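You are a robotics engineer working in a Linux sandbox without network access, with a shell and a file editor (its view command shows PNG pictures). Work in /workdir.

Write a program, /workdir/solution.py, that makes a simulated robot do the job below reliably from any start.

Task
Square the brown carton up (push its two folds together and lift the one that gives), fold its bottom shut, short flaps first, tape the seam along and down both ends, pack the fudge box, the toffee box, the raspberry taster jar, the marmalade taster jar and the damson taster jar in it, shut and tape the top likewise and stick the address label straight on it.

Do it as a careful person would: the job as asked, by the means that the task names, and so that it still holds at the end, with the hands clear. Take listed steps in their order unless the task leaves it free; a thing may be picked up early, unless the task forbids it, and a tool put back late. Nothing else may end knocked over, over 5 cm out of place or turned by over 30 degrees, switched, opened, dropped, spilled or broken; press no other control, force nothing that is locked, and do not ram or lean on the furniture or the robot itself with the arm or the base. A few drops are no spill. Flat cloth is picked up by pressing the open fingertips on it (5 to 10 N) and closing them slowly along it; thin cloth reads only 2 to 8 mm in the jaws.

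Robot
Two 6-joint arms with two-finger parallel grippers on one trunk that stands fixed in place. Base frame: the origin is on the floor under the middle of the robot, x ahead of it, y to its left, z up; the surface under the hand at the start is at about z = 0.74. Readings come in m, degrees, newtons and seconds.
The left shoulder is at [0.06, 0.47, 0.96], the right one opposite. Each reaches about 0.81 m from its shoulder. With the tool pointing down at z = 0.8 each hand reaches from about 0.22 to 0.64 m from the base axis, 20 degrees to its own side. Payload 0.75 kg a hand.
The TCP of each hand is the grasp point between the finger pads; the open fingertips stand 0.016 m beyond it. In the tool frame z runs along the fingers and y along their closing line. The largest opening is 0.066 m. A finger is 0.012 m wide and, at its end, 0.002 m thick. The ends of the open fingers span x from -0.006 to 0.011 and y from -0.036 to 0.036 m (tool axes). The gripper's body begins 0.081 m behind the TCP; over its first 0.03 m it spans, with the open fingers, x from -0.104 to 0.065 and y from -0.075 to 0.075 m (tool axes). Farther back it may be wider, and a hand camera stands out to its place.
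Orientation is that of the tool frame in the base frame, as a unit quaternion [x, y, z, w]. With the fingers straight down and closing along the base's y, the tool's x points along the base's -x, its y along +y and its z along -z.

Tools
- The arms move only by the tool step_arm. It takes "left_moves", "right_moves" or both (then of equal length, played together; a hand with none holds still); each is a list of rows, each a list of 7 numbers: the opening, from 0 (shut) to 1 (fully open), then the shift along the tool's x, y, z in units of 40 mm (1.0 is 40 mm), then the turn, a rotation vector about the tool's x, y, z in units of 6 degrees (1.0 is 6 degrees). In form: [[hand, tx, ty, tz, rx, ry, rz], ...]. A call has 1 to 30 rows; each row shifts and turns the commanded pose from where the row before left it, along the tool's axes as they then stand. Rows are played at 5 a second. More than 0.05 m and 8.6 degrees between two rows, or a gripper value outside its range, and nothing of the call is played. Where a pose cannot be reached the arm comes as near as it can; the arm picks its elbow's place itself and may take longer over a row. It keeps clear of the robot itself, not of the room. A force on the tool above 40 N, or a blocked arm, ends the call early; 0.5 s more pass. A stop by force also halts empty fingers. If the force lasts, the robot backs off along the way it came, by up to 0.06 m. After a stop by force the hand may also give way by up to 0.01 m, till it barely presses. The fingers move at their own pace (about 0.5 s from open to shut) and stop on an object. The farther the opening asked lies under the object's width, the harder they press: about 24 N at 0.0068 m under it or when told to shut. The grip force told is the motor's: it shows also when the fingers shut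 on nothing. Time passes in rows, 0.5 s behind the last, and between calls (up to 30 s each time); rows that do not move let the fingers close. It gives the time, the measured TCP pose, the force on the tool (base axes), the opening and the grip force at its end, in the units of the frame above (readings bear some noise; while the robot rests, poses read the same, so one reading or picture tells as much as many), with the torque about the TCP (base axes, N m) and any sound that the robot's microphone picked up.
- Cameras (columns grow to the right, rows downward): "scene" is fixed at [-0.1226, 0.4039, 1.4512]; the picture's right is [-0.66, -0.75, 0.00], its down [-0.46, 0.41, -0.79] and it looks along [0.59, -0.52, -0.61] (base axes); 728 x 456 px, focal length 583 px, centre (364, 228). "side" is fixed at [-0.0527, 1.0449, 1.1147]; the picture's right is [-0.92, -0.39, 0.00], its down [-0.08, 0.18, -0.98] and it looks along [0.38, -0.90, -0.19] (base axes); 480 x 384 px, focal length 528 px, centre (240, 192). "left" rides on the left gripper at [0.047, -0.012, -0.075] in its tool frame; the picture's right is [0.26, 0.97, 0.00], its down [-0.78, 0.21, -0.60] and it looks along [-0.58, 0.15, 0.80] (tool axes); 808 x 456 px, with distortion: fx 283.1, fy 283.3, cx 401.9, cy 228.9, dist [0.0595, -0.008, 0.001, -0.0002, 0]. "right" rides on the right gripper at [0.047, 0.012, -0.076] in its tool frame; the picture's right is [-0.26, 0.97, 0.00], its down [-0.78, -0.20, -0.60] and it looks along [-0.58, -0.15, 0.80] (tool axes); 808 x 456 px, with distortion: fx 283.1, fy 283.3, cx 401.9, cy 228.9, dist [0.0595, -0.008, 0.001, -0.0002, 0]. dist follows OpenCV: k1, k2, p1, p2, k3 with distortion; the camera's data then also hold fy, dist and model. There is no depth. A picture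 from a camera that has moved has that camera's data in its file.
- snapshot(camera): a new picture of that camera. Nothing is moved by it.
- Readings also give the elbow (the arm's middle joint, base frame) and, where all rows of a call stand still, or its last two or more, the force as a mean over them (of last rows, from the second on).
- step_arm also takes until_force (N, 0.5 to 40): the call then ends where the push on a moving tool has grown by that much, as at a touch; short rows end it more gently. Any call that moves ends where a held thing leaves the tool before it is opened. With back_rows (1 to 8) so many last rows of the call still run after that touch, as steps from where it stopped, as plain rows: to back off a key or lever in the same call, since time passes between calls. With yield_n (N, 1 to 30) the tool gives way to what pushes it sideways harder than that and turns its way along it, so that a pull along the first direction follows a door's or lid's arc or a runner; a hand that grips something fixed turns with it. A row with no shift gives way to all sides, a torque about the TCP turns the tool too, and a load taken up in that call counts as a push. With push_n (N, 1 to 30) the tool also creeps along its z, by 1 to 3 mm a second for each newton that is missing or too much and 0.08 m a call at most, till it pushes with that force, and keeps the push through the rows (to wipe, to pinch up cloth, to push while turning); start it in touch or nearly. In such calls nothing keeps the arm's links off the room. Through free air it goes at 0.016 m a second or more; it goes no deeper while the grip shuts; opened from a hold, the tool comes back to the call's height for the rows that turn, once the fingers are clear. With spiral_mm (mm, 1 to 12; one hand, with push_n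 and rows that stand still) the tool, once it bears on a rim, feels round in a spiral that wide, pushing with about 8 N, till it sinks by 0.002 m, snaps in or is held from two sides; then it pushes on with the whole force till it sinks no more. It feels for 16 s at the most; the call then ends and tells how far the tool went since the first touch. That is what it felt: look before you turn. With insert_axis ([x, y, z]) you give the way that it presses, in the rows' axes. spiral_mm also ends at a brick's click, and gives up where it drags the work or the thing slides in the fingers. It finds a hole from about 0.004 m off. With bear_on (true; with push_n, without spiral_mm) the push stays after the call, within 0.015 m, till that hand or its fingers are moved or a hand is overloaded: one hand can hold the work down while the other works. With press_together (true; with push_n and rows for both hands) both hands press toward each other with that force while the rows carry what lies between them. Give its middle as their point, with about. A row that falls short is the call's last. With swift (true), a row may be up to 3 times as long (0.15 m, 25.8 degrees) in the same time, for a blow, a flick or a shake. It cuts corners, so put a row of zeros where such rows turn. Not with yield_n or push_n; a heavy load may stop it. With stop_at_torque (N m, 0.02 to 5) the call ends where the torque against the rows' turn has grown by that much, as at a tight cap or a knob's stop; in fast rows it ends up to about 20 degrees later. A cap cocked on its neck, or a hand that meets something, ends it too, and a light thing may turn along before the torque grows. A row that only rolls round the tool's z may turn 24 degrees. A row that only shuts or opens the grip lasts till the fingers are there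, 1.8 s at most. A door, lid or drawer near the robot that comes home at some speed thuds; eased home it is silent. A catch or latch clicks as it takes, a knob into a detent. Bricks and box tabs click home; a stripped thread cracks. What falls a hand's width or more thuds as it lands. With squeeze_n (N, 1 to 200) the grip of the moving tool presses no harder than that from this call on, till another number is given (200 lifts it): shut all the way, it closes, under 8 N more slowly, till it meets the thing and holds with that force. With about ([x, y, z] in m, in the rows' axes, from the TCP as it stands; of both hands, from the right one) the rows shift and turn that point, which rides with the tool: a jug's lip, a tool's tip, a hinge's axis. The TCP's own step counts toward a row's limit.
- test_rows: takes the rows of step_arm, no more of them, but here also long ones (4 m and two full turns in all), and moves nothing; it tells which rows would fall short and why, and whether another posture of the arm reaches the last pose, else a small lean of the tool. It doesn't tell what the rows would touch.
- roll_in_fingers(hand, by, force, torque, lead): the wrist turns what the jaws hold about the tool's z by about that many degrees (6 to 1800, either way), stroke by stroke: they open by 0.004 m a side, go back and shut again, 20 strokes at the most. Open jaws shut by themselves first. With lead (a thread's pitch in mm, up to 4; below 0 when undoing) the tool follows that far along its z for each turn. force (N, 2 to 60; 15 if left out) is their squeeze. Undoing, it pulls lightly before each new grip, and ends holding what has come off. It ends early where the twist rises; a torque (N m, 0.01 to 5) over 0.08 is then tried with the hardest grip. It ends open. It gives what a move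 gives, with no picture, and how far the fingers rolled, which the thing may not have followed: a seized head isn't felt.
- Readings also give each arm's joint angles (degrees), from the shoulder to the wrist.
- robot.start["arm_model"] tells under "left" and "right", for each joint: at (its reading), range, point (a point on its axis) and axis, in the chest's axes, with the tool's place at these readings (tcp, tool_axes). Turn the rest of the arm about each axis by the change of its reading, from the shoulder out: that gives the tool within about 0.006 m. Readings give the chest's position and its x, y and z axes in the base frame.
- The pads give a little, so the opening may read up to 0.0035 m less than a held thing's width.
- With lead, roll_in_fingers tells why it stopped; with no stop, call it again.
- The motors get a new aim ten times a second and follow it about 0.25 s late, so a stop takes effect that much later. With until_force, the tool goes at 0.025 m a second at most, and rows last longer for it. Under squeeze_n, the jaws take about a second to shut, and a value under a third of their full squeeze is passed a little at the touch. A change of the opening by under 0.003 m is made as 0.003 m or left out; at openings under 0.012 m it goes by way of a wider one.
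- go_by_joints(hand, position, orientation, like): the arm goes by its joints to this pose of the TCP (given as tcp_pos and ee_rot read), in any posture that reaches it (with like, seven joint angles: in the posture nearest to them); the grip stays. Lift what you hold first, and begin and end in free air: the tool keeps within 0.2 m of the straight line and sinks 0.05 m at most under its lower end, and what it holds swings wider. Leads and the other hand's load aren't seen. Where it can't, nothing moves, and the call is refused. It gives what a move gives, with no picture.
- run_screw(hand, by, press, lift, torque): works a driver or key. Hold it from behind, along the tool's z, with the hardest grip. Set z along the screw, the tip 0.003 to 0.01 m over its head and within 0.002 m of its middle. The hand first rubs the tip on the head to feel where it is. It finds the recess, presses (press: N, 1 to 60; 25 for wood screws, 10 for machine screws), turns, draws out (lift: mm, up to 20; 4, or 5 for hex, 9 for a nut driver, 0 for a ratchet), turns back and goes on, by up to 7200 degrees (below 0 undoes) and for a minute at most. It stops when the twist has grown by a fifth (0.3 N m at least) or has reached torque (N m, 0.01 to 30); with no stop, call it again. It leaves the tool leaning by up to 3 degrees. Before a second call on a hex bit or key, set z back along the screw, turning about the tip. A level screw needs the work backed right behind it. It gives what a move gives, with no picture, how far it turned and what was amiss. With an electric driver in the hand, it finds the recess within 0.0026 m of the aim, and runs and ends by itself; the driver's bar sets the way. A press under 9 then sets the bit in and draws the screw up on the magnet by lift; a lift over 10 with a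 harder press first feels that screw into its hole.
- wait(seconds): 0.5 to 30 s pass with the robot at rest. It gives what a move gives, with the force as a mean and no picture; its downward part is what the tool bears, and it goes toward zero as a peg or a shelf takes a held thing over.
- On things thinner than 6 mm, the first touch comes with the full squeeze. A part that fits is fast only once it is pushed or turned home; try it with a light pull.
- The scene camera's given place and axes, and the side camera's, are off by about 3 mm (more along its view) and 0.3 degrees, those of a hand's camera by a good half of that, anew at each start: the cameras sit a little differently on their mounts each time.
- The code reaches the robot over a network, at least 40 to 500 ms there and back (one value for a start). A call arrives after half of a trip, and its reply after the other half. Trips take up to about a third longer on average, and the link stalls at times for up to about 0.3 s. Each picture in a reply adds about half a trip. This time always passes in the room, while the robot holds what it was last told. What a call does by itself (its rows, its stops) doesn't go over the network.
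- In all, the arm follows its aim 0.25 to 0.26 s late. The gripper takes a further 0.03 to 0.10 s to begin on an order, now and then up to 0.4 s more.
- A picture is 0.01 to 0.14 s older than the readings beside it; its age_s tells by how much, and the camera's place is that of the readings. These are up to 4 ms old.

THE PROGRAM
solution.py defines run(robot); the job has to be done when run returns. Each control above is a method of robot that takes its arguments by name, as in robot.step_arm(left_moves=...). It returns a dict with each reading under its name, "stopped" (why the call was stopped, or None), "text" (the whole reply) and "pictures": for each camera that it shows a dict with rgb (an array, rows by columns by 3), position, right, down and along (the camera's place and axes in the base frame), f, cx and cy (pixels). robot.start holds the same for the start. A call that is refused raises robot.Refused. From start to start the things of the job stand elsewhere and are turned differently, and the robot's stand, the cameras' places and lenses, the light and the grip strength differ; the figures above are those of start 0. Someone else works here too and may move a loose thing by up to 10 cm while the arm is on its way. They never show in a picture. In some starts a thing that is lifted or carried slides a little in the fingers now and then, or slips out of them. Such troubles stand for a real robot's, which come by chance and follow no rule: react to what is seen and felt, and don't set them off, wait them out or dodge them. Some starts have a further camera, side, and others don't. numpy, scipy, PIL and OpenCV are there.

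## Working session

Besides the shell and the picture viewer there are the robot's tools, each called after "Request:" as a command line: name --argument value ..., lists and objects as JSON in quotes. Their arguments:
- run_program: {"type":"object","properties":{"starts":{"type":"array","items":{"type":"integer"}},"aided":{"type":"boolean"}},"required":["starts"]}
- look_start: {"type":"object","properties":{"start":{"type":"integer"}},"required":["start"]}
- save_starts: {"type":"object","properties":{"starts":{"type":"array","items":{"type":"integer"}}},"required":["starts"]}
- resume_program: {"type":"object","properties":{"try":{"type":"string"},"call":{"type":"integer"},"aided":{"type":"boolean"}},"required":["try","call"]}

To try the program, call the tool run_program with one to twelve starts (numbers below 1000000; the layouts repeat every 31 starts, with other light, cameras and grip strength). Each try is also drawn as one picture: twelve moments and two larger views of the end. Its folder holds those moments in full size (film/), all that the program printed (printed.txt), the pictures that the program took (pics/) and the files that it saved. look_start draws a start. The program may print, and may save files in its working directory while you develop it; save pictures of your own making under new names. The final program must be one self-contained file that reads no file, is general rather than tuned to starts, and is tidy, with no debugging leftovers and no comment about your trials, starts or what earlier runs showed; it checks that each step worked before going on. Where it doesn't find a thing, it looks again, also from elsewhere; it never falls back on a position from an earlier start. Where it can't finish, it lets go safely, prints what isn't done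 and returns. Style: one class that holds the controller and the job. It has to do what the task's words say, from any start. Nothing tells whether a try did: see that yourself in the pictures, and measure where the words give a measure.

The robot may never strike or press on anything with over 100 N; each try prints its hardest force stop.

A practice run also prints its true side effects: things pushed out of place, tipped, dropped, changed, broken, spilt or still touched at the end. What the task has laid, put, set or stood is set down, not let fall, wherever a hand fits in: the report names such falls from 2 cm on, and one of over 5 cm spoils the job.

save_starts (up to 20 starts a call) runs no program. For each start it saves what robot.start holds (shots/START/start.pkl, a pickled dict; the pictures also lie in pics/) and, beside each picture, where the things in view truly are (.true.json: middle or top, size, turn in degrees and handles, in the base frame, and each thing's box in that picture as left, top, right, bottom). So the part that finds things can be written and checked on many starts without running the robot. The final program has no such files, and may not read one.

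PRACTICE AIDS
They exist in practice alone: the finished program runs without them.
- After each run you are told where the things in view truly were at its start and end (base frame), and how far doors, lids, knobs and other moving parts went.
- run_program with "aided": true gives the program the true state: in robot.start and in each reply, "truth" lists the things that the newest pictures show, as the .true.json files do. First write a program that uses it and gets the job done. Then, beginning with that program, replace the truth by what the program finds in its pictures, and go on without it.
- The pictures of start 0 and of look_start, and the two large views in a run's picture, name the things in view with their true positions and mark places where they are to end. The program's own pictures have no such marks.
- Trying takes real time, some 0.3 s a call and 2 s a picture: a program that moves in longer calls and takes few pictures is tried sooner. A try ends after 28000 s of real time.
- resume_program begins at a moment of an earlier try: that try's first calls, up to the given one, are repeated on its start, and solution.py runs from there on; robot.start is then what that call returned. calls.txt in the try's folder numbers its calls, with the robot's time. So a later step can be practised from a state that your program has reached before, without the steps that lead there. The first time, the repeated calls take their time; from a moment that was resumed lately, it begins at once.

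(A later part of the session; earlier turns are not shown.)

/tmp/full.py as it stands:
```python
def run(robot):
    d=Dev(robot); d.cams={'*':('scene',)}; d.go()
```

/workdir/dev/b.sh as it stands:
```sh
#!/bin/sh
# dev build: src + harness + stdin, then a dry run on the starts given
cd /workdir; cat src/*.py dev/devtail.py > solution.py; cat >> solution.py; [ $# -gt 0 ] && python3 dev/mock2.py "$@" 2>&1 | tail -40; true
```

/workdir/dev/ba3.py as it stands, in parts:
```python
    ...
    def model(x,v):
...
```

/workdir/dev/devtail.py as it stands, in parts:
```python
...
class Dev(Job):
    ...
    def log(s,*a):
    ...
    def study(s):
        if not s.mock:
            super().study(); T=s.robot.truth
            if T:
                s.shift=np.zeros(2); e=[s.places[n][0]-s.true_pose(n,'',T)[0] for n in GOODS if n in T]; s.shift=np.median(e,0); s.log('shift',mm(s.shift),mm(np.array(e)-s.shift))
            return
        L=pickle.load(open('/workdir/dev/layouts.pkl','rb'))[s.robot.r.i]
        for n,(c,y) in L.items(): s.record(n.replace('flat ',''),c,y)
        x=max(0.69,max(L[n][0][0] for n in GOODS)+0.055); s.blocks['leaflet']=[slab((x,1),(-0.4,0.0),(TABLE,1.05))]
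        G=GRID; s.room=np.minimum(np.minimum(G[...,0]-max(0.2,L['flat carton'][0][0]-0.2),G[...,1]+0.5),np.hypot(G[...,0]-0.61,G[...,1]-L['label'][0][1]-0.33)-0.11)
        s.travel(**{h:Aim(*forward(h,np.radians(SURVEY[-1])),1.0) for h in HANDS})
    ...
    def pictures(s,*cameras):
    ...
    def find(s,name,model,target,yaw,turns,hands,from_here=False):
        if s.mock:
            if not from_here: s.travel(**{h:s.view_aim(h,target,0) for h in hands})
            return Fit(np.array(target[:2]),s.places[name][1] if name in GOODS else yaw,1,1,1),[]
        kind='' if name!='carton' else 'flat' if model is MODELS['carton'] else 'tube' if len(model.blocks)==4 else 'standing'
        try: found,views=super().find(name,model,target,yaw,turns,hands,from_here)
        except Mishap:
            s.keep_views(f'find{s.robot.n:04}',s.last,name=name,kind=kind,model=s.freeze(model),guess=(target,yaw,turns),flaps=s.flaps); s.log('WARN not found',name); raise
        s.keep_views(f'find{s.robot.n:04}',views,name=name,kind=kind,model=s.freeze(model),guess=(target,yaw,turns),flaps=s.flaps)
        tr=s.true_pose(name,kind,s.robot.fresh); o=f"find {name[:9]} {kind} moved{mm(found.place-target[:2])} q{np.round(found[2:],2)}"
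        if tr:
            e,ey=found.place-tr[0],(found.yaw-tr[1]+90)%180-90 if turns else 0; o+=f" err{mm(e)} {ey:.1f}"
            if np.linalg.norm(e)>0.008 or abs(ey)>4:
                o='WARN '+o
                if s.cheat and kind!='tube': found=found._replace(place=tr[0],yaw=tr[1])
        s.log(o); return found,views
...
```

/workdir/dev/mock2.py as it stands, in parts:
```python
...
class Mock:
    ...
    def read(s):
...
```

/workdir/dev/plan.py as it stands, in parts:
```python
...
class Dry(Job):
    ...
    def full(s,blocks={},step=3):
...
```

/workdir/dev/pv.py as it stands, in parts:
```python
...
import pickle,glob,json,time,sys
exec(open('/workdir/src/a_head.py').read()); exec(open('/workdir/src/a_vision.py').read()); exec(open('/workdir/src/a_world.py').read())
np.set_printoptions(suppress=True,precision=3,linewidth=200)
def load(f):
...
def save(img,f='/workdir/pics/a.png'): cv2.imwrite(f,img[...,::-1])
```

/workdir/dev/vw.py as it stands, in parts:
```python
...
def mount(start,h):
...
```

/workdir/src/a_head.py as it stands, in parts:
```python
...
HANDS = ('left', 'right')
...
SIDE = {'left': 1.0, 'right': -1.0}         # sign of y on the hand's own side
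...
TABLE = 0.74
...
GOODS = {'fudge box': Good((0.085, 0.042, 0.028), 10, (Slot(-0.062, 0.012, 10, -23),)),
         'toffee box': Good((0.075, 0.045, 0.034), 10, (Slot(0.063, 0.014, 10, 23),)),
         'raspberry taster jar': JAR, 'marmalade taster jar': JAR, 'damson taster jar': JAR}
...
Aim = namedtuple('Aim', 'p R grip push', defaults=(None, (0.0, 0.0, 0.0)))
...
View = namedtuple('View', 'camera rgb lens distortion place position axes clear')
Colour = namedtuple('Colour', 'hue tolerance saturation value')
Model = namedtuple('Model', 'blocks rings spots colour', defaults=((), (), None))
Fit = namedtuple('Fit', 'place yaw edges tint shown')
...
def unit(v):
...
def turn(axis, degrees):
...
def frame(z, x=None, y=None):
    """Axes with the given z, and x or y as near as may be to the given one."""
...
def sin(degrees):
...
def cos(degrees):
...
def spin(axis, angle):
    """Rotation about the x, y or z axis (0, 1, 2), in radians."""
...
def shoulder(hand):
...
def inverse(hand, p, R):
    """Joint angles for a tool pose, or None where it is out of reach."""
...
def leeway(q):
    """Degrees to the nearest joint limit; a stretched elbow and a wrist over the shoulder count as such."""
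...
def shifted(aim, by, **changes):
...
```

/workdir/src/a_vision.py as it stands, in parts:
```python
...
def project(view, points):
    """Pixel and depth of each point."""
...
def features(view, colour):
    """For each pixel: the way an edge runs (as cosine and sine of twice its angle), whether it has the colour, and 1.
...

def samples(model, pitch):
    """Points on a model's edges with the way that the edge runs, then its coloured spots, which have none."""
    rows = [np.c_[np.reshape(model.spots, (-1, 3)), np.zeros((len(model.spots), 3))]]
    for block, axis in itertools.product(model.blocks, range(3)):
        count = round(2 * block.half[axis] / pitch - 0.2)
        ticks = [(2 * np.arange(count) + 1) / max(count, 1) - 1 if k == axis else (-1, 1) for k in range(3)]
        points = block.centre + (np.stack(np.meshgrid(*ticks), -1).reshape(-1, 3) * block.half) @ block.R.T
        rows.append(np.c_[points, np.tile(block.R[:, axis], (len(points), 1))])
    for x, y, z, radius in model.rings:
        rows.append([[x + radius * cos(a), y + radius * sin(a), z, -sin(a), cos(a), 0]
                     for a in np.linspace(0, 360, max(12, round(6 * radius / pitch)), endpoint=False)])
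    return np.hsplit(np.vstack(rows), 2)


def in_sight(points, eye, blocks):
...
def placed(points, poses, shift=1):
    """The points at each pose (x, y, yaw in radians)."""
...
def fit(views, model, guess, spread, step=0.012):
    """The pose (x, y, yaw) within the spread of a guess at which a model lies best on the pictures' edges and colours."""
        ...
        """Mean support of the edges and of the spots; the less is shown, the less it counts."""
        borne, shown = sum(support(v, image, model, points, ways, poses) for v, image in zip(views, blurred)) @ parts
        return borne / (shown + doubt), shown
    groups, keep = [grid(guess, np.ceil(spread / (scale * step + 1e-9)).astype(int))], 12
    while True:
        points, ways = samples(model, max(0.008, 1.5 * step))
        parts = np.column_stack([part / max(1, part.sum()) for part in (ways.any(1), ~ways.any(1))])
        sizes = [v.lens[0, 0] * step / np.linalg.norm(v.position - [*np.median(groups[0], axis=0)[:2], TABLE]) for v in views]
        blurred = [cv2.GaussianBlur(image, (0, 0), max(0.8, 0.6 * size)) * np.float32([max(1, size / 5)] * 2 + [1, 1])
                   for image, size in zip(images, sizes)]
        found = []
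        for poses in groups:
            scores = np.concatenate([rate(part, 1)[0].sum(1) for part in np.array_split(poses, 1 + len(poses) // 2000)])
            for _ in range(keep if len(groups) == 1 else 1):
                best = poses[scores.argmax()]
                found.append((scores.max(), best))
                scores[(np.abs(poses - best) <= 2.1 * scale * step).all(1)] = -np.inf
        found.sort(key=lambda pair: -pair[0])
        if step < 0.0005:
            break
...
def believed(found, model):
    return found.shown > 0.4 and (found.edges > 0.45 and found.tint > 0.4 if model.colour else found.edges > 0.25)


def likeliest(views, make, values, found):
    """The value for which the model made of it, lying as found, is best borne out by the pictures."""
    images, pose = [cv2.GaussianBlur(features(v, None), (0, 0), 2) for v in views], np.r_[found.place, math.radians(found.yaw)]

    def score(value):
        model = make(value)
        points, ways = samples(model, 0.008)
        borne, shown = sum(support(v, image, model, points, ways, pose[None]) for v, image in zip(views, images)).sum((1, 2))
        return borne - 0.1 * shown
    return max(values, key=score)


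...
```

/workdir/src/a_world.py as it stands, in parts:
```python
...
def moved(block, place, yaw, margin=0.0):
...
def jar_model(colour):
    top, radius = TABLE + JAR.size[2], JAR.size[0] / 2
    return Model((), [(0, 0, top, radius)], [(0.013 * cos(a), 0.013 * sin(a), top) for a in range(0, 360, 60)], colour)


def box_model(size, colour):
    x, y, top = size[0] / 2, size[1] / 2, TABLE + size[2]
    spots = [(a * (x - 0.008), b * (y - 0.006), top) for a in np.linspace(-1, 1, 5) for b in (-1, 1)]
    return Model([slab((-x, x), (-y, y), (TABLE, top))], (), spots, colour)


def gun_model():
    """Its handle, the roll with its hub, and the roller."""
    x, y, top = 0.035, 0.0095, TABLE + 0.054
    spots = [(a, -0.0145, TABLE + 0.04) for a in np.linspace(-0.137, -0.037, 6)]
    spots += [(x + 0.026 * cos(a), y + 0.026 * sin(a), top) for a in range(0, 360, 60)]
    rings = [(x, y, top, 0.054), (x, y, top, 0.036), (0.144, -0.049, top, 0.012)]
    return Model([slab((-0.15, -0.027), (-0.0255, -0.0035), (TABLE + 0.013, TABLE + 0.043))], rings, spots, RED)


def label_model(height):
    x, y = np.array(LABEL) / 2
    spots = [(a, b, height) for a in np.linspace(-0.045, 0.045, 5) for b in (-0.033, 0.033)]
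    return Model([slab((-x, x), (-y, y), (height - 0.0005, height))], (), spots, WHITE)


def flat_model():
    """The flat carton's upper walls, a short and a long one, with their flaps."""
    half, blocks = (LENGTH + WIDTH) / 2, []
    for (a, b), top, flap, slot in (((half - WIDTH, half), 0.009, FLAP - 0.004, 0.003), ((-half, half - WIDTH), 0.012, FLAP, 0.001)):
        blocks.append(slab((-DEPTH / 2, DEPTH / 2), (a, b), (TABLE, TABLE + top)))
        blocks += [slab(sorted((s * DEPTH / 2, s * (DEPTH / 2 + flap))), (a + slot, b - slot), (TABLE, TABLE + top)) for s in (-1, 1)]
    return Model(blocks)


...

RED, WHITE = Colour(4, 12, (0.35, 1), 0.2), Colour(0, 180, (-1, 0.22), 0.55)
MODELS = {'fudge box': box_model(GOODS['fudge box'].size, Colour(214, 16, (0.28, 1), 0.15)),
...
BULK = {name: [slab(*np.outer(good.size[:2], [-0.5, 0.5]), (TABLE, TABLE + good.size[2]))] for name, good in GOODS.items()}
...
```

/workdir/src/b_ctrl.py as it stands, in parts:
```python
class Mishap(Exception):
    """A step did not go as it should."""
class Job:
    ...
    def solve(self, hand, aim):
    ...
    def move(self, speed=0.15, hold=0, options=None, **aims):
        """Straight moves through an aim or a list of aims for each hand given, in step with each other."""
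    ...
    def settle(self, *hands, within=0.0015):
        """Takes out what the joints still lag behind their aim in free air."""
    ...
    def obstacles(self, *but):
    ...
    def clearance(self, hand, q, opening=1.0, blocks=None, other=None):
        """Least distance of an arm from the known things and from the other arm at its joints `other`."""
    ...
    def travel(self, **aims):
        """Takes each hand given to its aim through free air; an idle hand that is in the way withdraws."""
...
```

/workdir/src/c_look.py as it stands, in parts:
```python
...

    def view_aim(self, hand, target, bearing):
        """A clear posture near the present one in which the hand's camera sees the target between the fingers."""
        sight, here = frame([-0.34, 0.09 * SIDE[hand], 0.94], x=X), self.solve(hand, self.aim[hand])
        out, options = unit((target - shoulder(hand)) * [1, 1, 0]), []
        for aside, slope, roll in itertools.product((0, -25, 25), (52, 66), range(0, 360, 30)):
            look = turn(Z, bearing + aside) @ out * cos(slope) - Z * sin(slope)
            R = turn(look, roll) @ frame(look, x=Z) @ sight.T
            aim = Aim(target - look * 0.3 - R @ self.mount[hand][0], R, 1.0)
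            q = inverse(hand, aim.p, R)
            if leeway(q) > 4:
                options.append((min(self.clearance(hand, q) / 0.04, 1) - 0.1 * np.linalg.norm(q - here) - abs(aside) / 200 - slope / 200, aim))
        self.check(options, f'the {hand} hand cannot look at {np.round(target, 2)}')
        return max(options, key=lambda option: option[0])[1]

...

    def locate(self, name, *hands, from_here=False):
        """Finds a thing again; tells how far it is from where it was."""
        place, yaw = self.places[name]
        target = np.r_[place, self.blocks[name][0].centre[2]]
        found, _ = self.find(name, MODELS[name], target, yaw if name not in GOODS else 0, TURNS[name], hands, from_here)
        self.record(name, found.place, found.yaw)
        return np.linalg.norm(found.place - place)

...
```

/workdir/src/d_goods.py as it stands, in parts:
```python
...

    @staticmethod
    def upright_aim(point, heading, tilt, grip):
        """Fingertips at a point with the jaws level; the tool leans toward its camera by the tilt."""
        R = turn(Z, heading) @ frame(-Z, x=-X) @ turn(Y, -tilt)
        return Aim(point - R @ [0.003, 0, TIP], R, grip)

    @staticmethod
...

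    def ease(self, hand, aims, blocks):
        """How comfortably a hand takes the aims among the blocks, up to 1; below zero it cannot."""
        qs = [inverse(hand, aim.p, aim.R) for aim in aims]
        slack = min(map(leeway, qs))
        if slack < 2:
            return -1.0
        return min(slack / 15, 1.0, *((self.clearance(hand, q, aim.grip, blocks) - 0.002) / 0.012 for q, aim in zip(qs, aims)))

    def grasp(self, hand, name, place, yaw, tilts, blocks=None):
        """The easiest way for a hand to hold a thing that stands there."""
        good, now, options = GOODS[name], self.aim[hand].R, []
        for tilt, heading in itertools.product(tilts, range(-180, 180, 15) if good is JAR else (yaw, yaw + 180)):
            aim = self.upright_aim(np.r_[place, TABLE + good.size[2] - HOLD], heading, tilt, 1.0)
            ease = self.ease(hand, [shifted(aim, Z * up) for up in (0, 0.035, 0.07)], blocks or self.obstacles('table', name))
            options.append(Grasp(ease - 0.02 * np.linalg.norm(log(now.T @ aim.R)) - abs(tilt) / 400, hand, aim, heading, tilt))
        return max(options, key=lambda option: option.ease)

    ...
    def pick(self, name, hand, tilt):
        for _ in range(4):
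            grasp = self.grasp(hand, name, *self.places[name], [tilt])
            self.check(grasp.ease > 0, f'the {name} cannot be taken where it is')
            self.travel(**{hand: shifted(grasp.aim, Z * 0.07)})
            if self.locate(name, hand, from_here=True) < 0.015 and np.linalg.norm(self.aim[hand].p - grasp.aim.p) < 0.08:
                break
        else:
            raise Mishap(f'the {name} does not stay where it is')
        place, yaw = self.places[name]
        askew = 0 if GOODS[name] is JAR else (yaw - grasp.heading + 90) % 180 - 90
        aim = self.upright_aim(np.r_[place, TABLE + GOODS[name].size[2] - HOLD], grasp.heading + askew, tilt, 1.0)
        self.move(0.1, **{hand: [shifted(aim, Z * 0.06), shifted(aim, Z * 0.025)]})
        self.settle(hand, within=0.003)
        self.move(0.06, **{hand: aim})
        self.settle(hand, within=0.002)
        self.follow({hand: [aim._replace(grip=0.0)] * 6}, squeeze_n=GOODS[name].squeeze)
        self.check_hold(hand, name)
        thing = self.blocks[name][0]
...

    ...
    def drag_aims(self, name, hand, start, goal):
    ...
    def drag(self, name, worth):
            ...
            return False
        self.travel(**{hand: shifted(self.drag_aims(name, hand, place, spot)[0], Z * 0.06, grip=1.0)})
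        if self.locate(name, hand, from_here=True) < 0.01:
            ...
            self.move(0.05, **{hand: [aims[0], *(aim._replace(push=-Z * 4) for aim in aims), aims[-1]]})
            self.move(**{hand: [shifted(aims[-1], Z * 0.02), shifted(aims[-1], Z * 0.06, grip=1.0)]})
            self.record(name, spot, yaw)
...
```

View /workdir/pics/a.png

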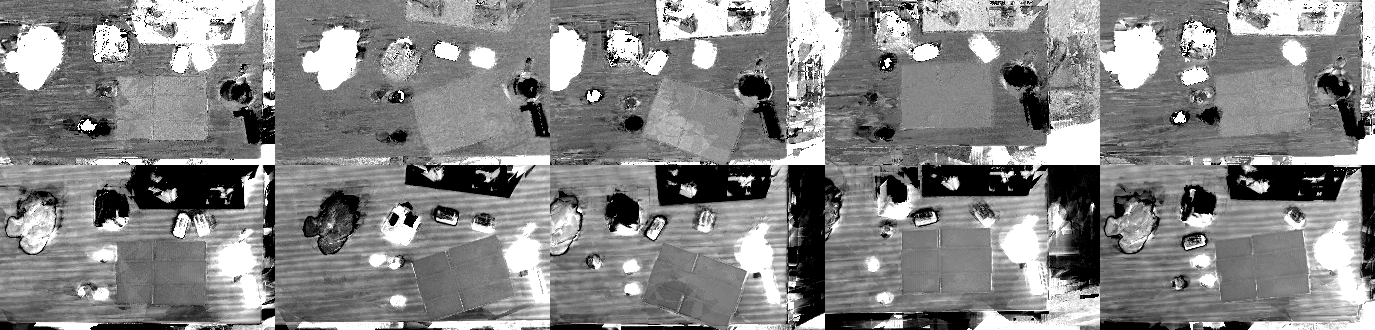

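```bash
cd /workdir && python3 - <<'EOF'
s=open('src/a_vision.py').read()
s=s.replace('''        blurred = [cv2.GaussianBlur(image, (0, 0), max(0.8, 0.6 * size)) * np.float32([max(1, size / 5)] * 2 + [1, 1])
                   for image, size in zip(images, sizes)]
        found = []
''','''        blurred, found = [softened(image, size) for image, size in zip(images, sizes)], []
''')
s=s.replace('''def samples(''','''def softened(image, size):
    """Features for a search in steps of so many pixels. Only edges count that stand out from the grain round them."""
    soft = cv2.GaussianBlur(image, (0, 0), max(0.8, 0.6 * size))
    grain = cv2.blur(soft[..., :2], (15 + 2 * round(2 * size),) * 2)
    return np.dstack([(soft[..., :2] - grain * soft[..., 3:]) * max(1, size / 5), soft[..., 2:]])


def samples(''')
s=s.replace("[cv2.GaussianBlur(features(v, None), (0, 0), 2) for v in views]","[softened(features(v, None), 3) for v in views]")
open('src/a_vision.py','w').write(s)
s=open('src/a_world.py').read()
s=s.replace('''for s in (-1, 1)]
    return Model(blocks)''','''for s in (-1, 1)]
    spots = [(x, y, TABLE + 0.01) for x in np.linspace(-0.11, 0.11, 4) for y in np.linspace(-0.16, 0.16, 5)]
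    return Model(blocks, (), [(x, y, TABLE + 0.0125) for x, y, _ in spots], BROWN)''')
s=s.replace('''    spots = [(x, y, TABLE + 0.01) for x in np.linspace(-0.11, 0.11, 4) for y in np.linspace(-0.16, 0.16, 5)]
    return Model(blocks, (), [(x, y, TABLE + 0.0125) for x, y, _ in spots], BROWN)''','''    spots = [(x, y, TABLE + 0.012) for x in np.linspace(-0.11, 0.11, 4) for y in np.linspace(-0.16, 0.16, 5)]
    return Model(blocks, (), spots, BROWN)''')
s=s.replace("RED, WHITE = Colour(4, 12, (0.35, 1), 0.2), Colour(0, 180, (-1, 0.22), 0.55)","RED, BROWN, WHITE = Colour(4, 12, (0.35, 1), 0.2), Colour(34, 12, (0.2, 0.72), 0.3), Colour(0, 180, (-1, 0.22), 0.55)")
open('src/a_world.py','w').write(s)
EOF
export OMP_NUM_THREADS=1 OPENBLAS_NUM_THREADS=1; python3 dev/pt1.py runs/063_start{0,6}/survey.views runs/062_start0/survey.views > /tmp/a & python3 dev/pt1.py runs/063_start{12,20}/survey.views runs/062_start15/survey.views > /tmp/b; wait; cat /tmp/a /tmp/b
```

```text
 063_start0/
 fud [-3. -4.] -0.7 [0.44 0.95 9.23] 5; tof [-3. -4.] -0.3 [0.42 0.94 7.83] 5; ras [ 1. -3.]  [0.5  1.   6.35] 2; mar [ 0. -4.]  [ 0.45  0.95 11.8 ] 2; dam [ 1. -4.]  [0.52 0.97 7.25] 2; tap [-2. -4.] 0.5 [0.34 0.94 4.92] 8; lab [ 0. -5.] -0.3 [ 0.51  0.97 10.64] 5; car [-1. -5.] -0.3 [0.23 1.   4.97] 11;
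 063_start6/
 fud [6. 5.] 1.2 [0.36 0.74 9.63] 4; tof [8. 5.] 0.8 [0.4  0.77 7.77] 4; ras [3. 1.]  [0.57 1.   6.56] 2; mar [4. 4.]  [0.5  0.94 8.48] 2; dam [3. 4.]  [0.58 0.99 8.29] 2; tap [12.  1.] 1.2 [0.36 0.99 4.79] 8; lab [4. 5.] 1.3 [0.52 0.96 8.83] 4; car [8. 2.] 1.0 [0.24 1.   4.08] 11;
 062_start0/
 fud [-2. -5.] -0.7 [0.45 0.97 8.32] 4; tof [-2. -4.] -0.3 [0.4  0.95 7.81] 4; ras [ 1. -3.]  [0.51 1.   6.49] 2; mar [ 1. -4.]  [ 0.48  0.93 12.26] 2; dam [ 1. -3.]  [0.51 0.98 9.94] 2; tap [-2. -4.] 0.5 [0.32 0.95 5.59] 8; lab [ 1. -4.] -0.3 [ 0.53  0.98 11.14] 4; car [ 0. -6.] 0.0 [0.23 1.   5.43] 10;
 063_start12
 fud [-5. -1.] 0.1 [ 0.43  0.81 10.23] 5; tof [-5. -2.] -0.2 [ 0.4   0.68 10.43] 4; ras [-3. -1.]  [0.5  0.99 8.5 ] 2; mar [-4. -1.]  [0.5  0.85 9.1 ] 2; dam [-5. -1.]  [0.52 1.   6.51] 2; tap [-4. -3.] 0.7 [0.33 0.95 6.26] 8; lab [-5. -1.] 0.0 [0.48 1.   9.46] 5; car [-6. -1.] -0.2 [0.24 1.   5.  ] 11;
 063_start20
 fud [-5.  8.] -0.1 [0.41 0.75 9.45] 4; tof [-1.  9.] 0.7 [0.46 0.78 9.3 ] 4; ras [-6.  4.]  [0.52 0.98 8.45] 2; mar [-7.  6.]  [0.5  0.51 7.12] 2; dam [-6.  8.]  [0.59 1.   9.45] 2; tap [2. 5.] 1.1 [0.35 0.98 7.02] 8; lab [-5.  9.] 0.8 [0.53 1.   9.45] 4; car [-2.  5.] 1.0 [0.24 1.   5.89] 10;
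 062_start15
 fud [2. 1.] 0.2 [0.37 0.78 9.56] 4; tof [4. 2.] 0.6 [0.37 0.82 8.56] 4; ras [4. 0.]  [0.43 0.98 8.24] 2; mar [4. 2.]  [0.43 0.93 9.93] 2; dam [5. 0.]  [0.46 0.97 8.38] 2; tap [8. 1.] 0.9 [0.29 0.97 5.69] 8; lab [2. 2.] -0.0 [ 0.48  1.   10.6 ] 5; car [ 7. -1.] 1.1 [0.22 1.   5.65] 11;
```

```bash
cd /workdir && python3 - <<'EOF'
import re
s=open('src/a_head.py').read()
s=s.replace("Model = namedtuple('Model', 'blocks rings spots colour', defaults=((), (), None))","Model = namedtuple('Model', 'blocks rings spots colour least', defaults=((), (), None, 0.12))     # least: support of its edges")
open('src/a_head.py','w').write(s)
s=open('src/a_vision.py').read()
s=s.replace("return found.shown > 0.4 and (found.edges > 0.45 and found.tint > 0.4 if model.colour else found.edges > 0.25)","return found.shown > 0.4 and found.edges > model.least and (found.tint > 0.4 or not model.colour)")
open('src/a_vision.py','w').write(s)
s=open('src/a_world.py').read()
s=s.replace("for a in range(0, 360, 60)], colour)","for a in range(0, 360, 60)], colour, 0.22)").replace("(), spots, colour)","(), spots, colour, 0.2)").replace("spots, RED)","spots, RED, 0.16)").replace("spots, WHITE)","spots, WHITE, 0.2)")
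open('src/a_world.py','w').write(s)
EOF
export OMP_NUM_THREADS=1 OPENBLAS_NUM_THREADS=1; sh dev/b.sh 0 < /tmp/full.py | cut -c1-300; python3 -m pyflakes solution.py 2>/dev/null | head
```

```text
0 done 13 929 s swing 0 0.7 carries 5
```

Request:
run_program --starts '[0]' --aided true

```text
start 0: the program ran to its end; ended at 917 s after 715 calls; force stops 1, the hardest at 46 N; side effects: none; picture: runs/064_start0/film.png
truly, at the start (base frame, m): brown carton middle [0.42, -0.065, 0.742], turned -90.0 degrees; fudge box middle [0.609, -0.219, 0.754], turned -16.0 degrees; brown carton inside top [0.375, -0.065, 0.818], turned -90.0 degrees; toffee box middle [0.613, -0.3, 0.757], turned 19.0 degrees; raspberry taster jar middle [0.332, 0.106, 0.761], turned 81.0 degrees; marmalade taster jar middle [0.483, 0.091, 0.761], turned -70.0 degrees; damson taster jar middle [0.345, 0.172, 0.761], turned -23.0 degrees; address label middle [0.63, 0.07, 0.815], turned -90.0 degrees; brown carton back bottom flap middle [0.331, -0.215, 0.751], turned to 0.0 degrees (shut 90.0, open 0.0); brown carton back wall middle [0.42, -0.215, 0.751], turned to 178.0 degrees (shut 90.0, open 0.0); brown carton left bottom flap middle [0.335, -0.035, 0.748], turned to 0.0 degrees (shut 90.0, open 0.0); brown carton back top flap middle [0.509, -0.215, 0.751], turned to 0.0 degrees (shut 90.0, open 0.0); brown carton front bottom flap middle [0.331, -0.065, 0.742], turned to 0.0 degrees (shut 90.0, open 0.0); brown carton left wall middle [0.42, -0.035, 0.748], turned to 2.0 degrees (shut 90.0, open 0.0); brown carton front top flap middle [0.509, -0.065, 0.742], turned to 0.0 degrees (shut 90.0, open 0.0); brown carton left top flap middle [0.505, -0.035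, 0.748], turned to 0.0 degrees (shut 90.0, open 0.0)
truly, at the end (base frame, m): brown carton middle [0.38, -0.006, 0.742], turned -84.0 degrees; fudge box middle [0.609, -0.219, 0.754], turned -16.0 degrees; brown carton inside top [0.336, -0.011, 0.818], turned -84.0 degrees; toffee box middle [0.613, -0.3, 0.757], turned 19.0 degrees; raspberry taster jar middle [0.426, 0.399, 0.761], turned 80.0 degrees; marmalade taster jar middle [0.549, 0.184, 0.761], turned -70.0 degrees; damson taster jar middle [0.347, 0.4, 0.761], turned 8.0 degrees; address label middle [0.63, 0.07, 0.815], turned -90.0 degrees; brown carton back bottom flap middle [0.294, -0.034, 0.894], turned to 0.0 degrees (shut 90.0, open 0.0); brown carton back wall middle [0.382, -0.024, 0.894], turned to 97.0 degrees (shut 90.0, open 0.0); brown carton left bottom flap middle [0.285, 0.082, 0.818], turned to 0.0 degrees (shut 90.0, open 0.0); brown carton left wall middle [0.369, 0.092, 0.818], turned to 83.0 degrees (shut 90.0, open 0.0); brown carton right bottom flap middle [0.309, -0.13, 0.818], turned to 0.0 degrees (shut 90.0, open 0.0); brown carton back top flap middle [0.47, -0.014, 0.894], turned to 0.0 degrees (shut 90.0, open 0.0); brown carton right wall middle [0.393, -0.121, 0.818], turned to 83.0 degrees (shut 90.0, open 0.0); brown carton left top flap middle [0.454, 0.101, 0.818], turned to 0.0 degrees (shut 90.0, open 0.0)
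truly, parts that move: brown carton back bottom flap turns from 90 (shut) to 0 (open) degrees: 0 at the start, 0 to 0 on the way, 0 at the end; brown carton back wall turns from 90 (shut) to 0 (open) degrees: 178 at the start, 45 to 178 on the way, 97 at the end; brown carton left bottom flap turns from 90 (shut) to 0 (open) degrees: 0 at the start, 0 to 0 on the way, 0 at the end; brown carton back top flap turns from 90 (shut) to 0 (open) degrees: 0 at the start, 0 to 0 on the way, 0 at the end; brown carton front bottom flap turns from 90 (shut) to 0 (open) degrees: 0 at the start, 0 to 0.5 on the way, 0.5 at the end; brown carton left wall turns from 90 (shut) to 0 (open) degrees: 2 at the start, 2 to 135 on the way, 83 at the end; brown carton front top flap turns from 90 (shut) to 0 (open) degrees: 0 at the start, 0 to 0.2 on the way, 0.2 at the end; brown carton left top flap turns from 90 (shut) to 0 (open) degrees: 0 at the start, 0 to 0 on the way, 0 at the end
the fudge box does not stay where it is; trying again
the fudge box does not stay where it is; trying again
the fudge box does not stay where it is; trying again
the fudge box does not stay where it is; trying again
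the fudge box does not stay where it is; trying again
the fudge box does not stay where it is; trying again
the fudge box does not stay where it is; trying again
the fudge box does not stay where it is; trying again
the fudge box does not stay where it is; trying again
the fudge box does not stay where it is; trying again
the fudge box does not stay where it is; trying again
the fudge box does not stay where it is; trying again
the fudge box does not stay where it is; trying again
the fudge box does not stay where it is; trying again
the fudge box does not stay where it is; trying again
the fudge box does not stay where it is; trying again
failed 3 tube Mishap('stopped in row 7 (left hand): the force on the tool passed its limit at 46 N (the readings are from after the stop) (hand on the other arm); the commanded pose is now the measured one')
```

```bash
cd /workdir && grep -v "fudge box" runs/064_start0/log.txt | cut -c1-190; grep "fudge box" runs/064_start0/log.txt | head -5
```

```text
0 0s == stage 0 study
37 35s calibrated [ 0.2 -0.   0.2  0.5 -1.5  4.3] [-1.6  0.1 -0.4  3.2  1.8  0.1]
37 35s shift [0,-4] [[-2,-1],[-2,-1],[0,1],[0,0],[1,1]]
37 35s CK 1
37 35s == stage 1 prepare
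41 70s find damson ta  moved[0,2] q[0.49 0.99 1.81] err[1,3] 0.0
46 78s picked l[346,170,836] b[0,-2,3] w42.9 r[346,-501,1053] b[0,1,-1] | w=2 c[420,-65,742] y-90 t0 
51 84s set l[351,398,767] b[2,0,2] w42.9 r[346,-501,1054] b[0,1,-2] | w=2 c[420,-65,742] y-90 t0 
53 87s carried dam 3 [35,17] [35,40]
57 91s find raspberry  moved[-1,2] q[0.51 1.   2.  ] err[0,2] 0.0
62 98s picked l[335,104,835] b[-1,-2,4] w42.9 r[346,-501,1054] b[0,1,-2] | w=2 c[420,-65,742] y-90 t0 
67 105s set l[430,397,768] b[2,0,1] w42.9 r[346,-501,1054] b[0,1,-2] | w=2 w=2 c[420,-65,742] y-90 t0 
69 108s carried ras 3 [33,10] [43,40]
73 112s find marmalade  moved[0,2] q[0.44 1.   2.  ] err[0,2] 0.0
82 124s picked l[485,86,832] b[0,0,7] w43.3 r[346,-501,1054] b[0,1,-2] | w=2 c[420,-65,742] y-90 t0 
90 133s set l[553,179,772] b[-1,-1,-3] w43.3 r[346,-501,1054] b[0,1,-2] | w=2 c[420,-65,742] y-90 t0 
92 136s carried mar 3 [48,9] [55,18]
97 140s find carton flat moved[0,1] q[0.2  0.99 0.82] err[-1,0] 0.2
105 151s find carton flat moved[7,-6] q[0.16 0.99 0.9 ] err[-2,0] -1.1
683 867s CK 2
683 867s == stage 2 square_up
688 870s find carton flat moved[2,1] q[0.17 0.99 0.92] err[0,1] 0.0
693 882s touched l[380,115,741] b[-4,1,-4] r[385,-277,745] b[1,1,-4] | w=2 c[376,-2,742] y-88 t0 
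695 885s pushed l[381,98,747] b[-5,3,-6] r[393,-260,754] b[-7,-2,-9] | w=6 c[379,-4,744] y-87 t1 
698 889s half l[380,97,747] b[-4,5,-5] r[388,-205,861] b[-4,-5,-6] | w=54 c[378,-6,744] y-86 t1 
702 899s bent l[380,29,900] b[-2,3,-2] r[388,-122,892] b[-7,-7,-3] | w=135 w=135 c[384,-38,821] y-82 t48 
706 906s tube l[373,162,769] b[0,0,3] r[385,-212,912] b[-1,3,4] | w=83 c[380,-6,742] y-84 t0 
706 906s CK 3
706 906s == stage 3 stand_up
712 912s    ! stopped in row 7 (left hand): the force on the tool passed its limit at 46 N (the readings are from after the stop) (hand on the other arm); the commanded pose is now the measu
712 916s WARN not found carton
712 916s WARN failed 3 tube stopped in row 7 (left hand): the force on the tool passed its limit at 46 N (the readings are from after the stop) (hand on the other arm); the commanded pose is
113 162s find fudge box  moved[1,1] q[0.43 0.99 0.91] err[-1,0] -0.5
121 172s find fudge box  moved[0,0] q[0.42 0.99 0.91] err[-1,0] -0.5
129 182s find fudge box  moved[0,0] q[0.43 0.99 0.91] err[-1,0] -0.5
137 192s find fudge box  moved[0,0] q[0.43 0.99 0.91] err[-1,0] -0.5
137 192s WARN recover set the fudge box does not stay where it is
```

```bash
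cd /workdir && cat > dev/pf.py <<'EOF'
"""refit a saved find: pf.py [-d] files"""
exec(open('/workdir/dev/pv.py').read())
def thaw(v):
    if isinstance(v,tuple) and len(v)==3 and isinstance(v[0],str) and v[0]=='@': return globals()[v[1]](*[thaw(x) for x in v[2]])
    if isinstance(v,list): return [thaw(x) for x in v]
    return v
def overlay(V,m,F,W=520):
    out=[]
    for v in V:
        P,w=samples(m,0.008); P0=P; P=placed(P,np.array([[*F.place,math.radians(F.yaw)]]))[0]
        ok=in_sight(P0,spin(2,-math.radians(F.yaw))@(v.position-[*F.place,0]),m.blocks); px,d=project(v,P)
        im=(v.rgb*(0.6+0.4*v.clear[...,None])).astype(np.uint8)
        for p in px[ok&(d>0.03)]: cv2.circle(im,tuple(int(x) for x in p),1,(0,255,255),-1)
        out.append(cv2.resize(im,(W,int(W*456/808)),interpolation=cv2.INTER_AREA))
    return np.hstack(out)
def truepose(d):
    T,n,k,sh=d['truth'],d['name'],d['kind'],d['shift']
    if k=='standing':
        t=T.get('brown carton inside'); return t and (np.array(t['top'][:2])+sh,t['yaw']%180-90)
    t=T.get({'tape gun':'red tape gun','label':'address label','carton':'brown carton'}.get(n,n))
    if not t: return None
    c,y=np.array(t['centre'][:2])+sh,t['yaw']
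    if n in('label','carton'): y=y%180-90
    return (c-turn(Z,y)[:2,1]*0.075 if k=='flat' else c),y
if __name__=='__main__':
    rows=[]
    for f in [a for a in sys.argv[1:] if a[0]!='-']:
        d=pickle.load(open(f,'rb')); V=[View(*v) for v in d['views']]; m=thaw(d['model']); t,y,tu=d['guess']
        F=fit(V,m,(*t[:2],y),(0.11,0.11,tu)); tr=truepose(d)
        print(f[-28:],d['name'],d['kind'],F.place,round(F.yaw,1),np.round(F[2:],2),tr and ((F.place-tr[0])*1000).round(),tr and round(F.yaw-tr[1],1),[np.round(fit([v],m,(*F.place,F.yaw),(0,0,0),0)[2::2],2) for v in V])
        if '-d' in sys.argv: rows.append(overlay(V,m,F))
    if rows: w=max(r.shape[1] for r in rows); save(np.vstack([np.pad(r,((0,0),(0,w-r.shape[1]),(0,0))) for r in rows]))
EOF
ls runs/064_start0/*.views | tail -3; python3 dev/pf.py -d runs/064_start0/find0712.views runs/064_start0/find0688.views
```

```text
runs/064_start0/find0688.views
runs/064_start0/find0712.views
runs/064_start0/survey.views
ns/064_start0/find0712.views carton tube [ 0.379 -0.002] 6.4 [0.26 0.   0.77] [-1.  8.] 0.4 [array([0.16, 0.24]), array([0.33, 0.14]), array([0.26, 0.4 ])]
ns/064_start0/find0688.views carton flat [ 0.379 -0.08 ] 2.0 [0.17 0.99 0.92] [0. 1.] 0.0 [array([0.11, 0.25]), array([0.05, 0.23]), array([0.26, 0.44])]
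```

View /workdir/pics/a.png

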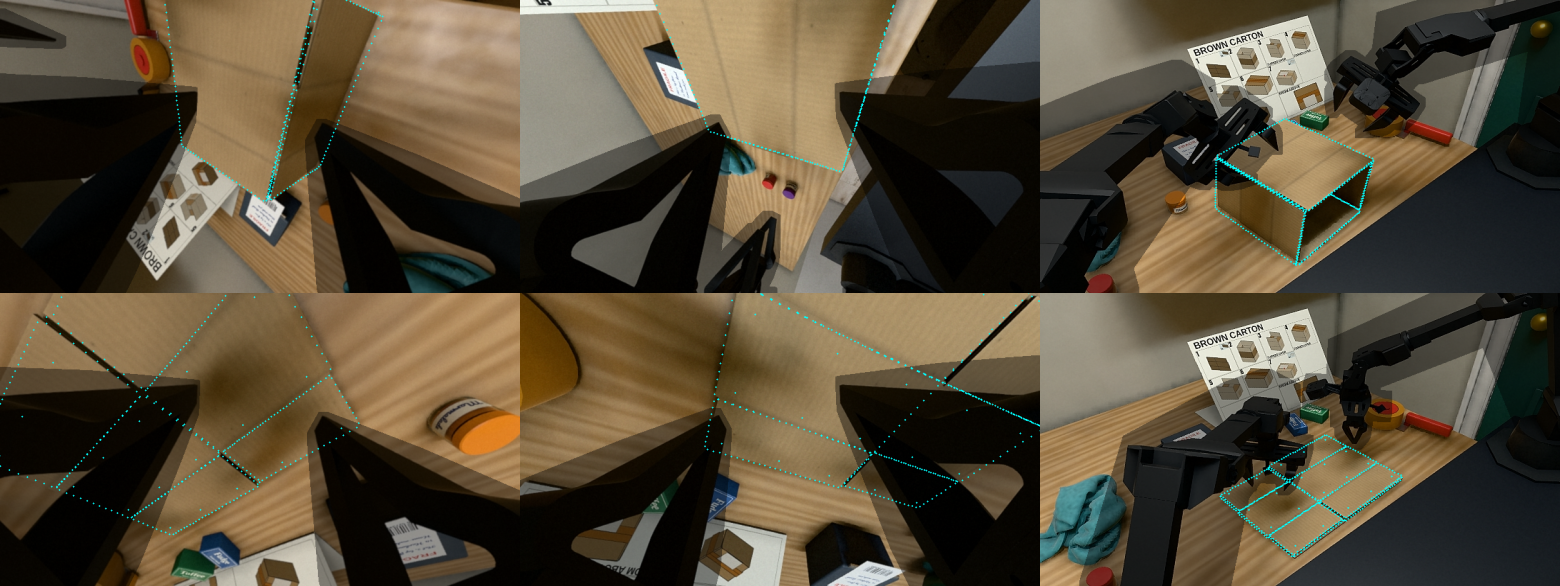

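```bash
cd /workdir && python3 - <<'EOF'
s=open('src/c_look.py').read()
a=s.index('    def view_aim('); b=s.index('    def locate(')
s=s[:a]+'''    def view_aims(self, hands, target, bearing, distance):
        """Clear postures near the present ones in which each hand's camera sees the target between the fingers."""
        aims, other = {}, None
        for hand in hands:
            sight, here = frame([-0.34, 0.09 * SIDE[hand], 0.94], x=X), self.solve(hand, self.aim[hand])
            out, options = unit((target - shoulder(hand)) * [1, 1, 0]), []
            for aside, slope, roll in itertools.product((0, -25, 25), (52, 66), range(0, 360, 30)):
                look = turn(Z, bearing + aside) @ out * cos(slope) - Z * sin(slope)
                R = turn(look, roll) @ frame(look, x=Z) @ sight.T
                aim = Aim(target - look * distance - R @ self.mount[hand][0], R, 1.0)
                q = inverse(hand, aim.p, R)
                clear = self.clearance(hand, q, other=other) if leeway(q) > 4 else 0
                if clear > 0.01:
                    options.append((min(clear / 0.04, 1) - 0.1 * np.linalg.norm(q - here) - (abs(aside) + slope) / 200, aim, q))
            if options:
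                _, aims[hand], other = max(options, key=lambda option: option[0])
        return aims

    def find(self, name, model, target, yaw, turns, hands, from_here=False):
        """Looks for a thing near where it was, from one side after another; gives its fit and the pictures."""
        for bearing in (None,) * from_here + (0, 40, -40):
            if bearing is not None:
                aims = self.view_aims(hands, target, bearing, 0.3 if name in GOODS else 0.34)
                if not aims:
                    continue
                self.travel(**aims)
            views, reach = self.pictures(*hands, 'scene'), 0.11 if not bearing else 0.22
            found = fit(views, model, (*target[:2], yaw), (reach, reach, turns))
            if believed(found, model) and fit(views[:-1], model, (*found.place, found.yaw), (0, 0, 0), 0).shown > 0.2:
                return found, views
        raise Mishap(f'the {name} is nowhere to be seen')

'''+s[b:]
open('src/c_look.py','w').write(s)
s=open('dev/devtail.py').read()
s=s.replace("s.travel(**{h:s.view_aim(h,target,0) for h in hands})","a=s.view_aims(hands,target,0,0.3 if name in GOODS else 0.34); len(a)==len(hands) or s.log('WARN view',name); s.travel(**a)")
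open('dev/devtail.py','w').write(s)
s=open('src/d_goods.py').read()
s=s.replace('''            ease = self.ease(hand, [shifted(aim, Z * up) for up in (0, 0.035, 0.07)], blocks or self.obstacles('table', name))
''','''            ease = self.ease(hand, [aim, shifted(aim, Z * 0.035), shifted(aim, Z * 0.07), self.hover(aim)], blocks or self.obstacles('table', name))
''')
s=s.replace('''    def ease(self''','''    @staticmethod
    def hover(aim):
        """Drawn back from an aim so that the hand's camera sees the place between the open fingers."""
        return shifted(aim, Z * 0.03 - aim.R[:, 2] * 0.045, grip=1.0)

    def ease(self''')
s=s.replace('''            self.travel(**{hand: shifted(grasp.aim, Z * 0.07)})
            if self.locate(name, hand, from_here=True) < 0.015 and np.linalg.norm(self.aim[hand].p - grasp.aim.p) < 0.08:
                break''','''            self.travel(**{hand: self.hover(grasp.aim)})
            if self.locate(name, hand, from_here=True) < 0.015:
                break''')
s=s.replace('''        self.move(0.1, **{hand: [shifted(aim, Z * 0.06), shifted(aim, Z * 0.025)]})
        self.settle(hand, within=0.003)
        self.move(0.06, **{hand: aim})''','''        self.travel(**{hand: self.hover(aim)})
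        self.move(0.1, **{hand: shifted(aim, Z * 0.025)})
        self.settle(hand, within=0.003)
        self.move(0.06, **{hand: aim})''')
s=s.replace("self.travel(**{hand: shifted(self.drag_aims(name, hand, place, spot)[0], Z * 0.06, grip=1.0)})","self.travel(**{hand: self.hover(self.drag_aims(name, hand, place, spot)[0])})")
s=s.replace("shifted(aims[-1], Z * 0.06, grip=1.0)]})","self.hover(aims[-1])]})")
open('src/d_goods.py','w').write(s)
EOF
cat > dev/lay.py <<'EOF'
exec(open('/workdir/dev/pv.py').read())
LL=pickle.load(open('/workdir/dev/layouts.pkl','rb')); out=[]
def px(p): return np.int32(np.c_[(0.55-p[:,1])*330,(0.8-p[:,0])*330])
for i in map(int,sys.argv[1:]):
    im=np.full((215,380,3),255,np.uint8)
    for h in HANDS:
        for r in (0.58,): cv2.circle(im,tuple(px(shoulder(h)[None])[0].tolist()),int(r*330),(200,200,255))
    for n,(c,y) in LL[i].items():
        n=n.replace('flat ','')
        for b in BULK[n]:
            b=moved(b,c,y); P=b.centre+(np.array([[1,1,0],[1,-1,0],[-1,-1,0],[-1,1,0]])*b.half)@b.R.T
            cv2.polylines(im,[px(P)],True,{'fud':(0,0,255),'tof':(0,150,0),'tap':(255,0,0),'car':(150,100,0),'lab':(0,0,0)}.get(n[:3],(200,0,200)))
    cv2.rectangle(im,*[tuple(p) for p in px(np.array([[0.497,0.105],[0.243,-0.255]])).tolist()],(190,190,190))
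    cv2.putText(im,str(i),(3,15),0,0.6,(0,0,0)); out.append(im)
while len(out)%4: out.append(out[0]*0+255)
save(np.vstack([np.hstack(out[k:k+4]) for k in range(0,len(out),4)]))
EOF
python3 dev/lay.py 3 9 17 24 2 25 27 16
```

```text
(no output)
```

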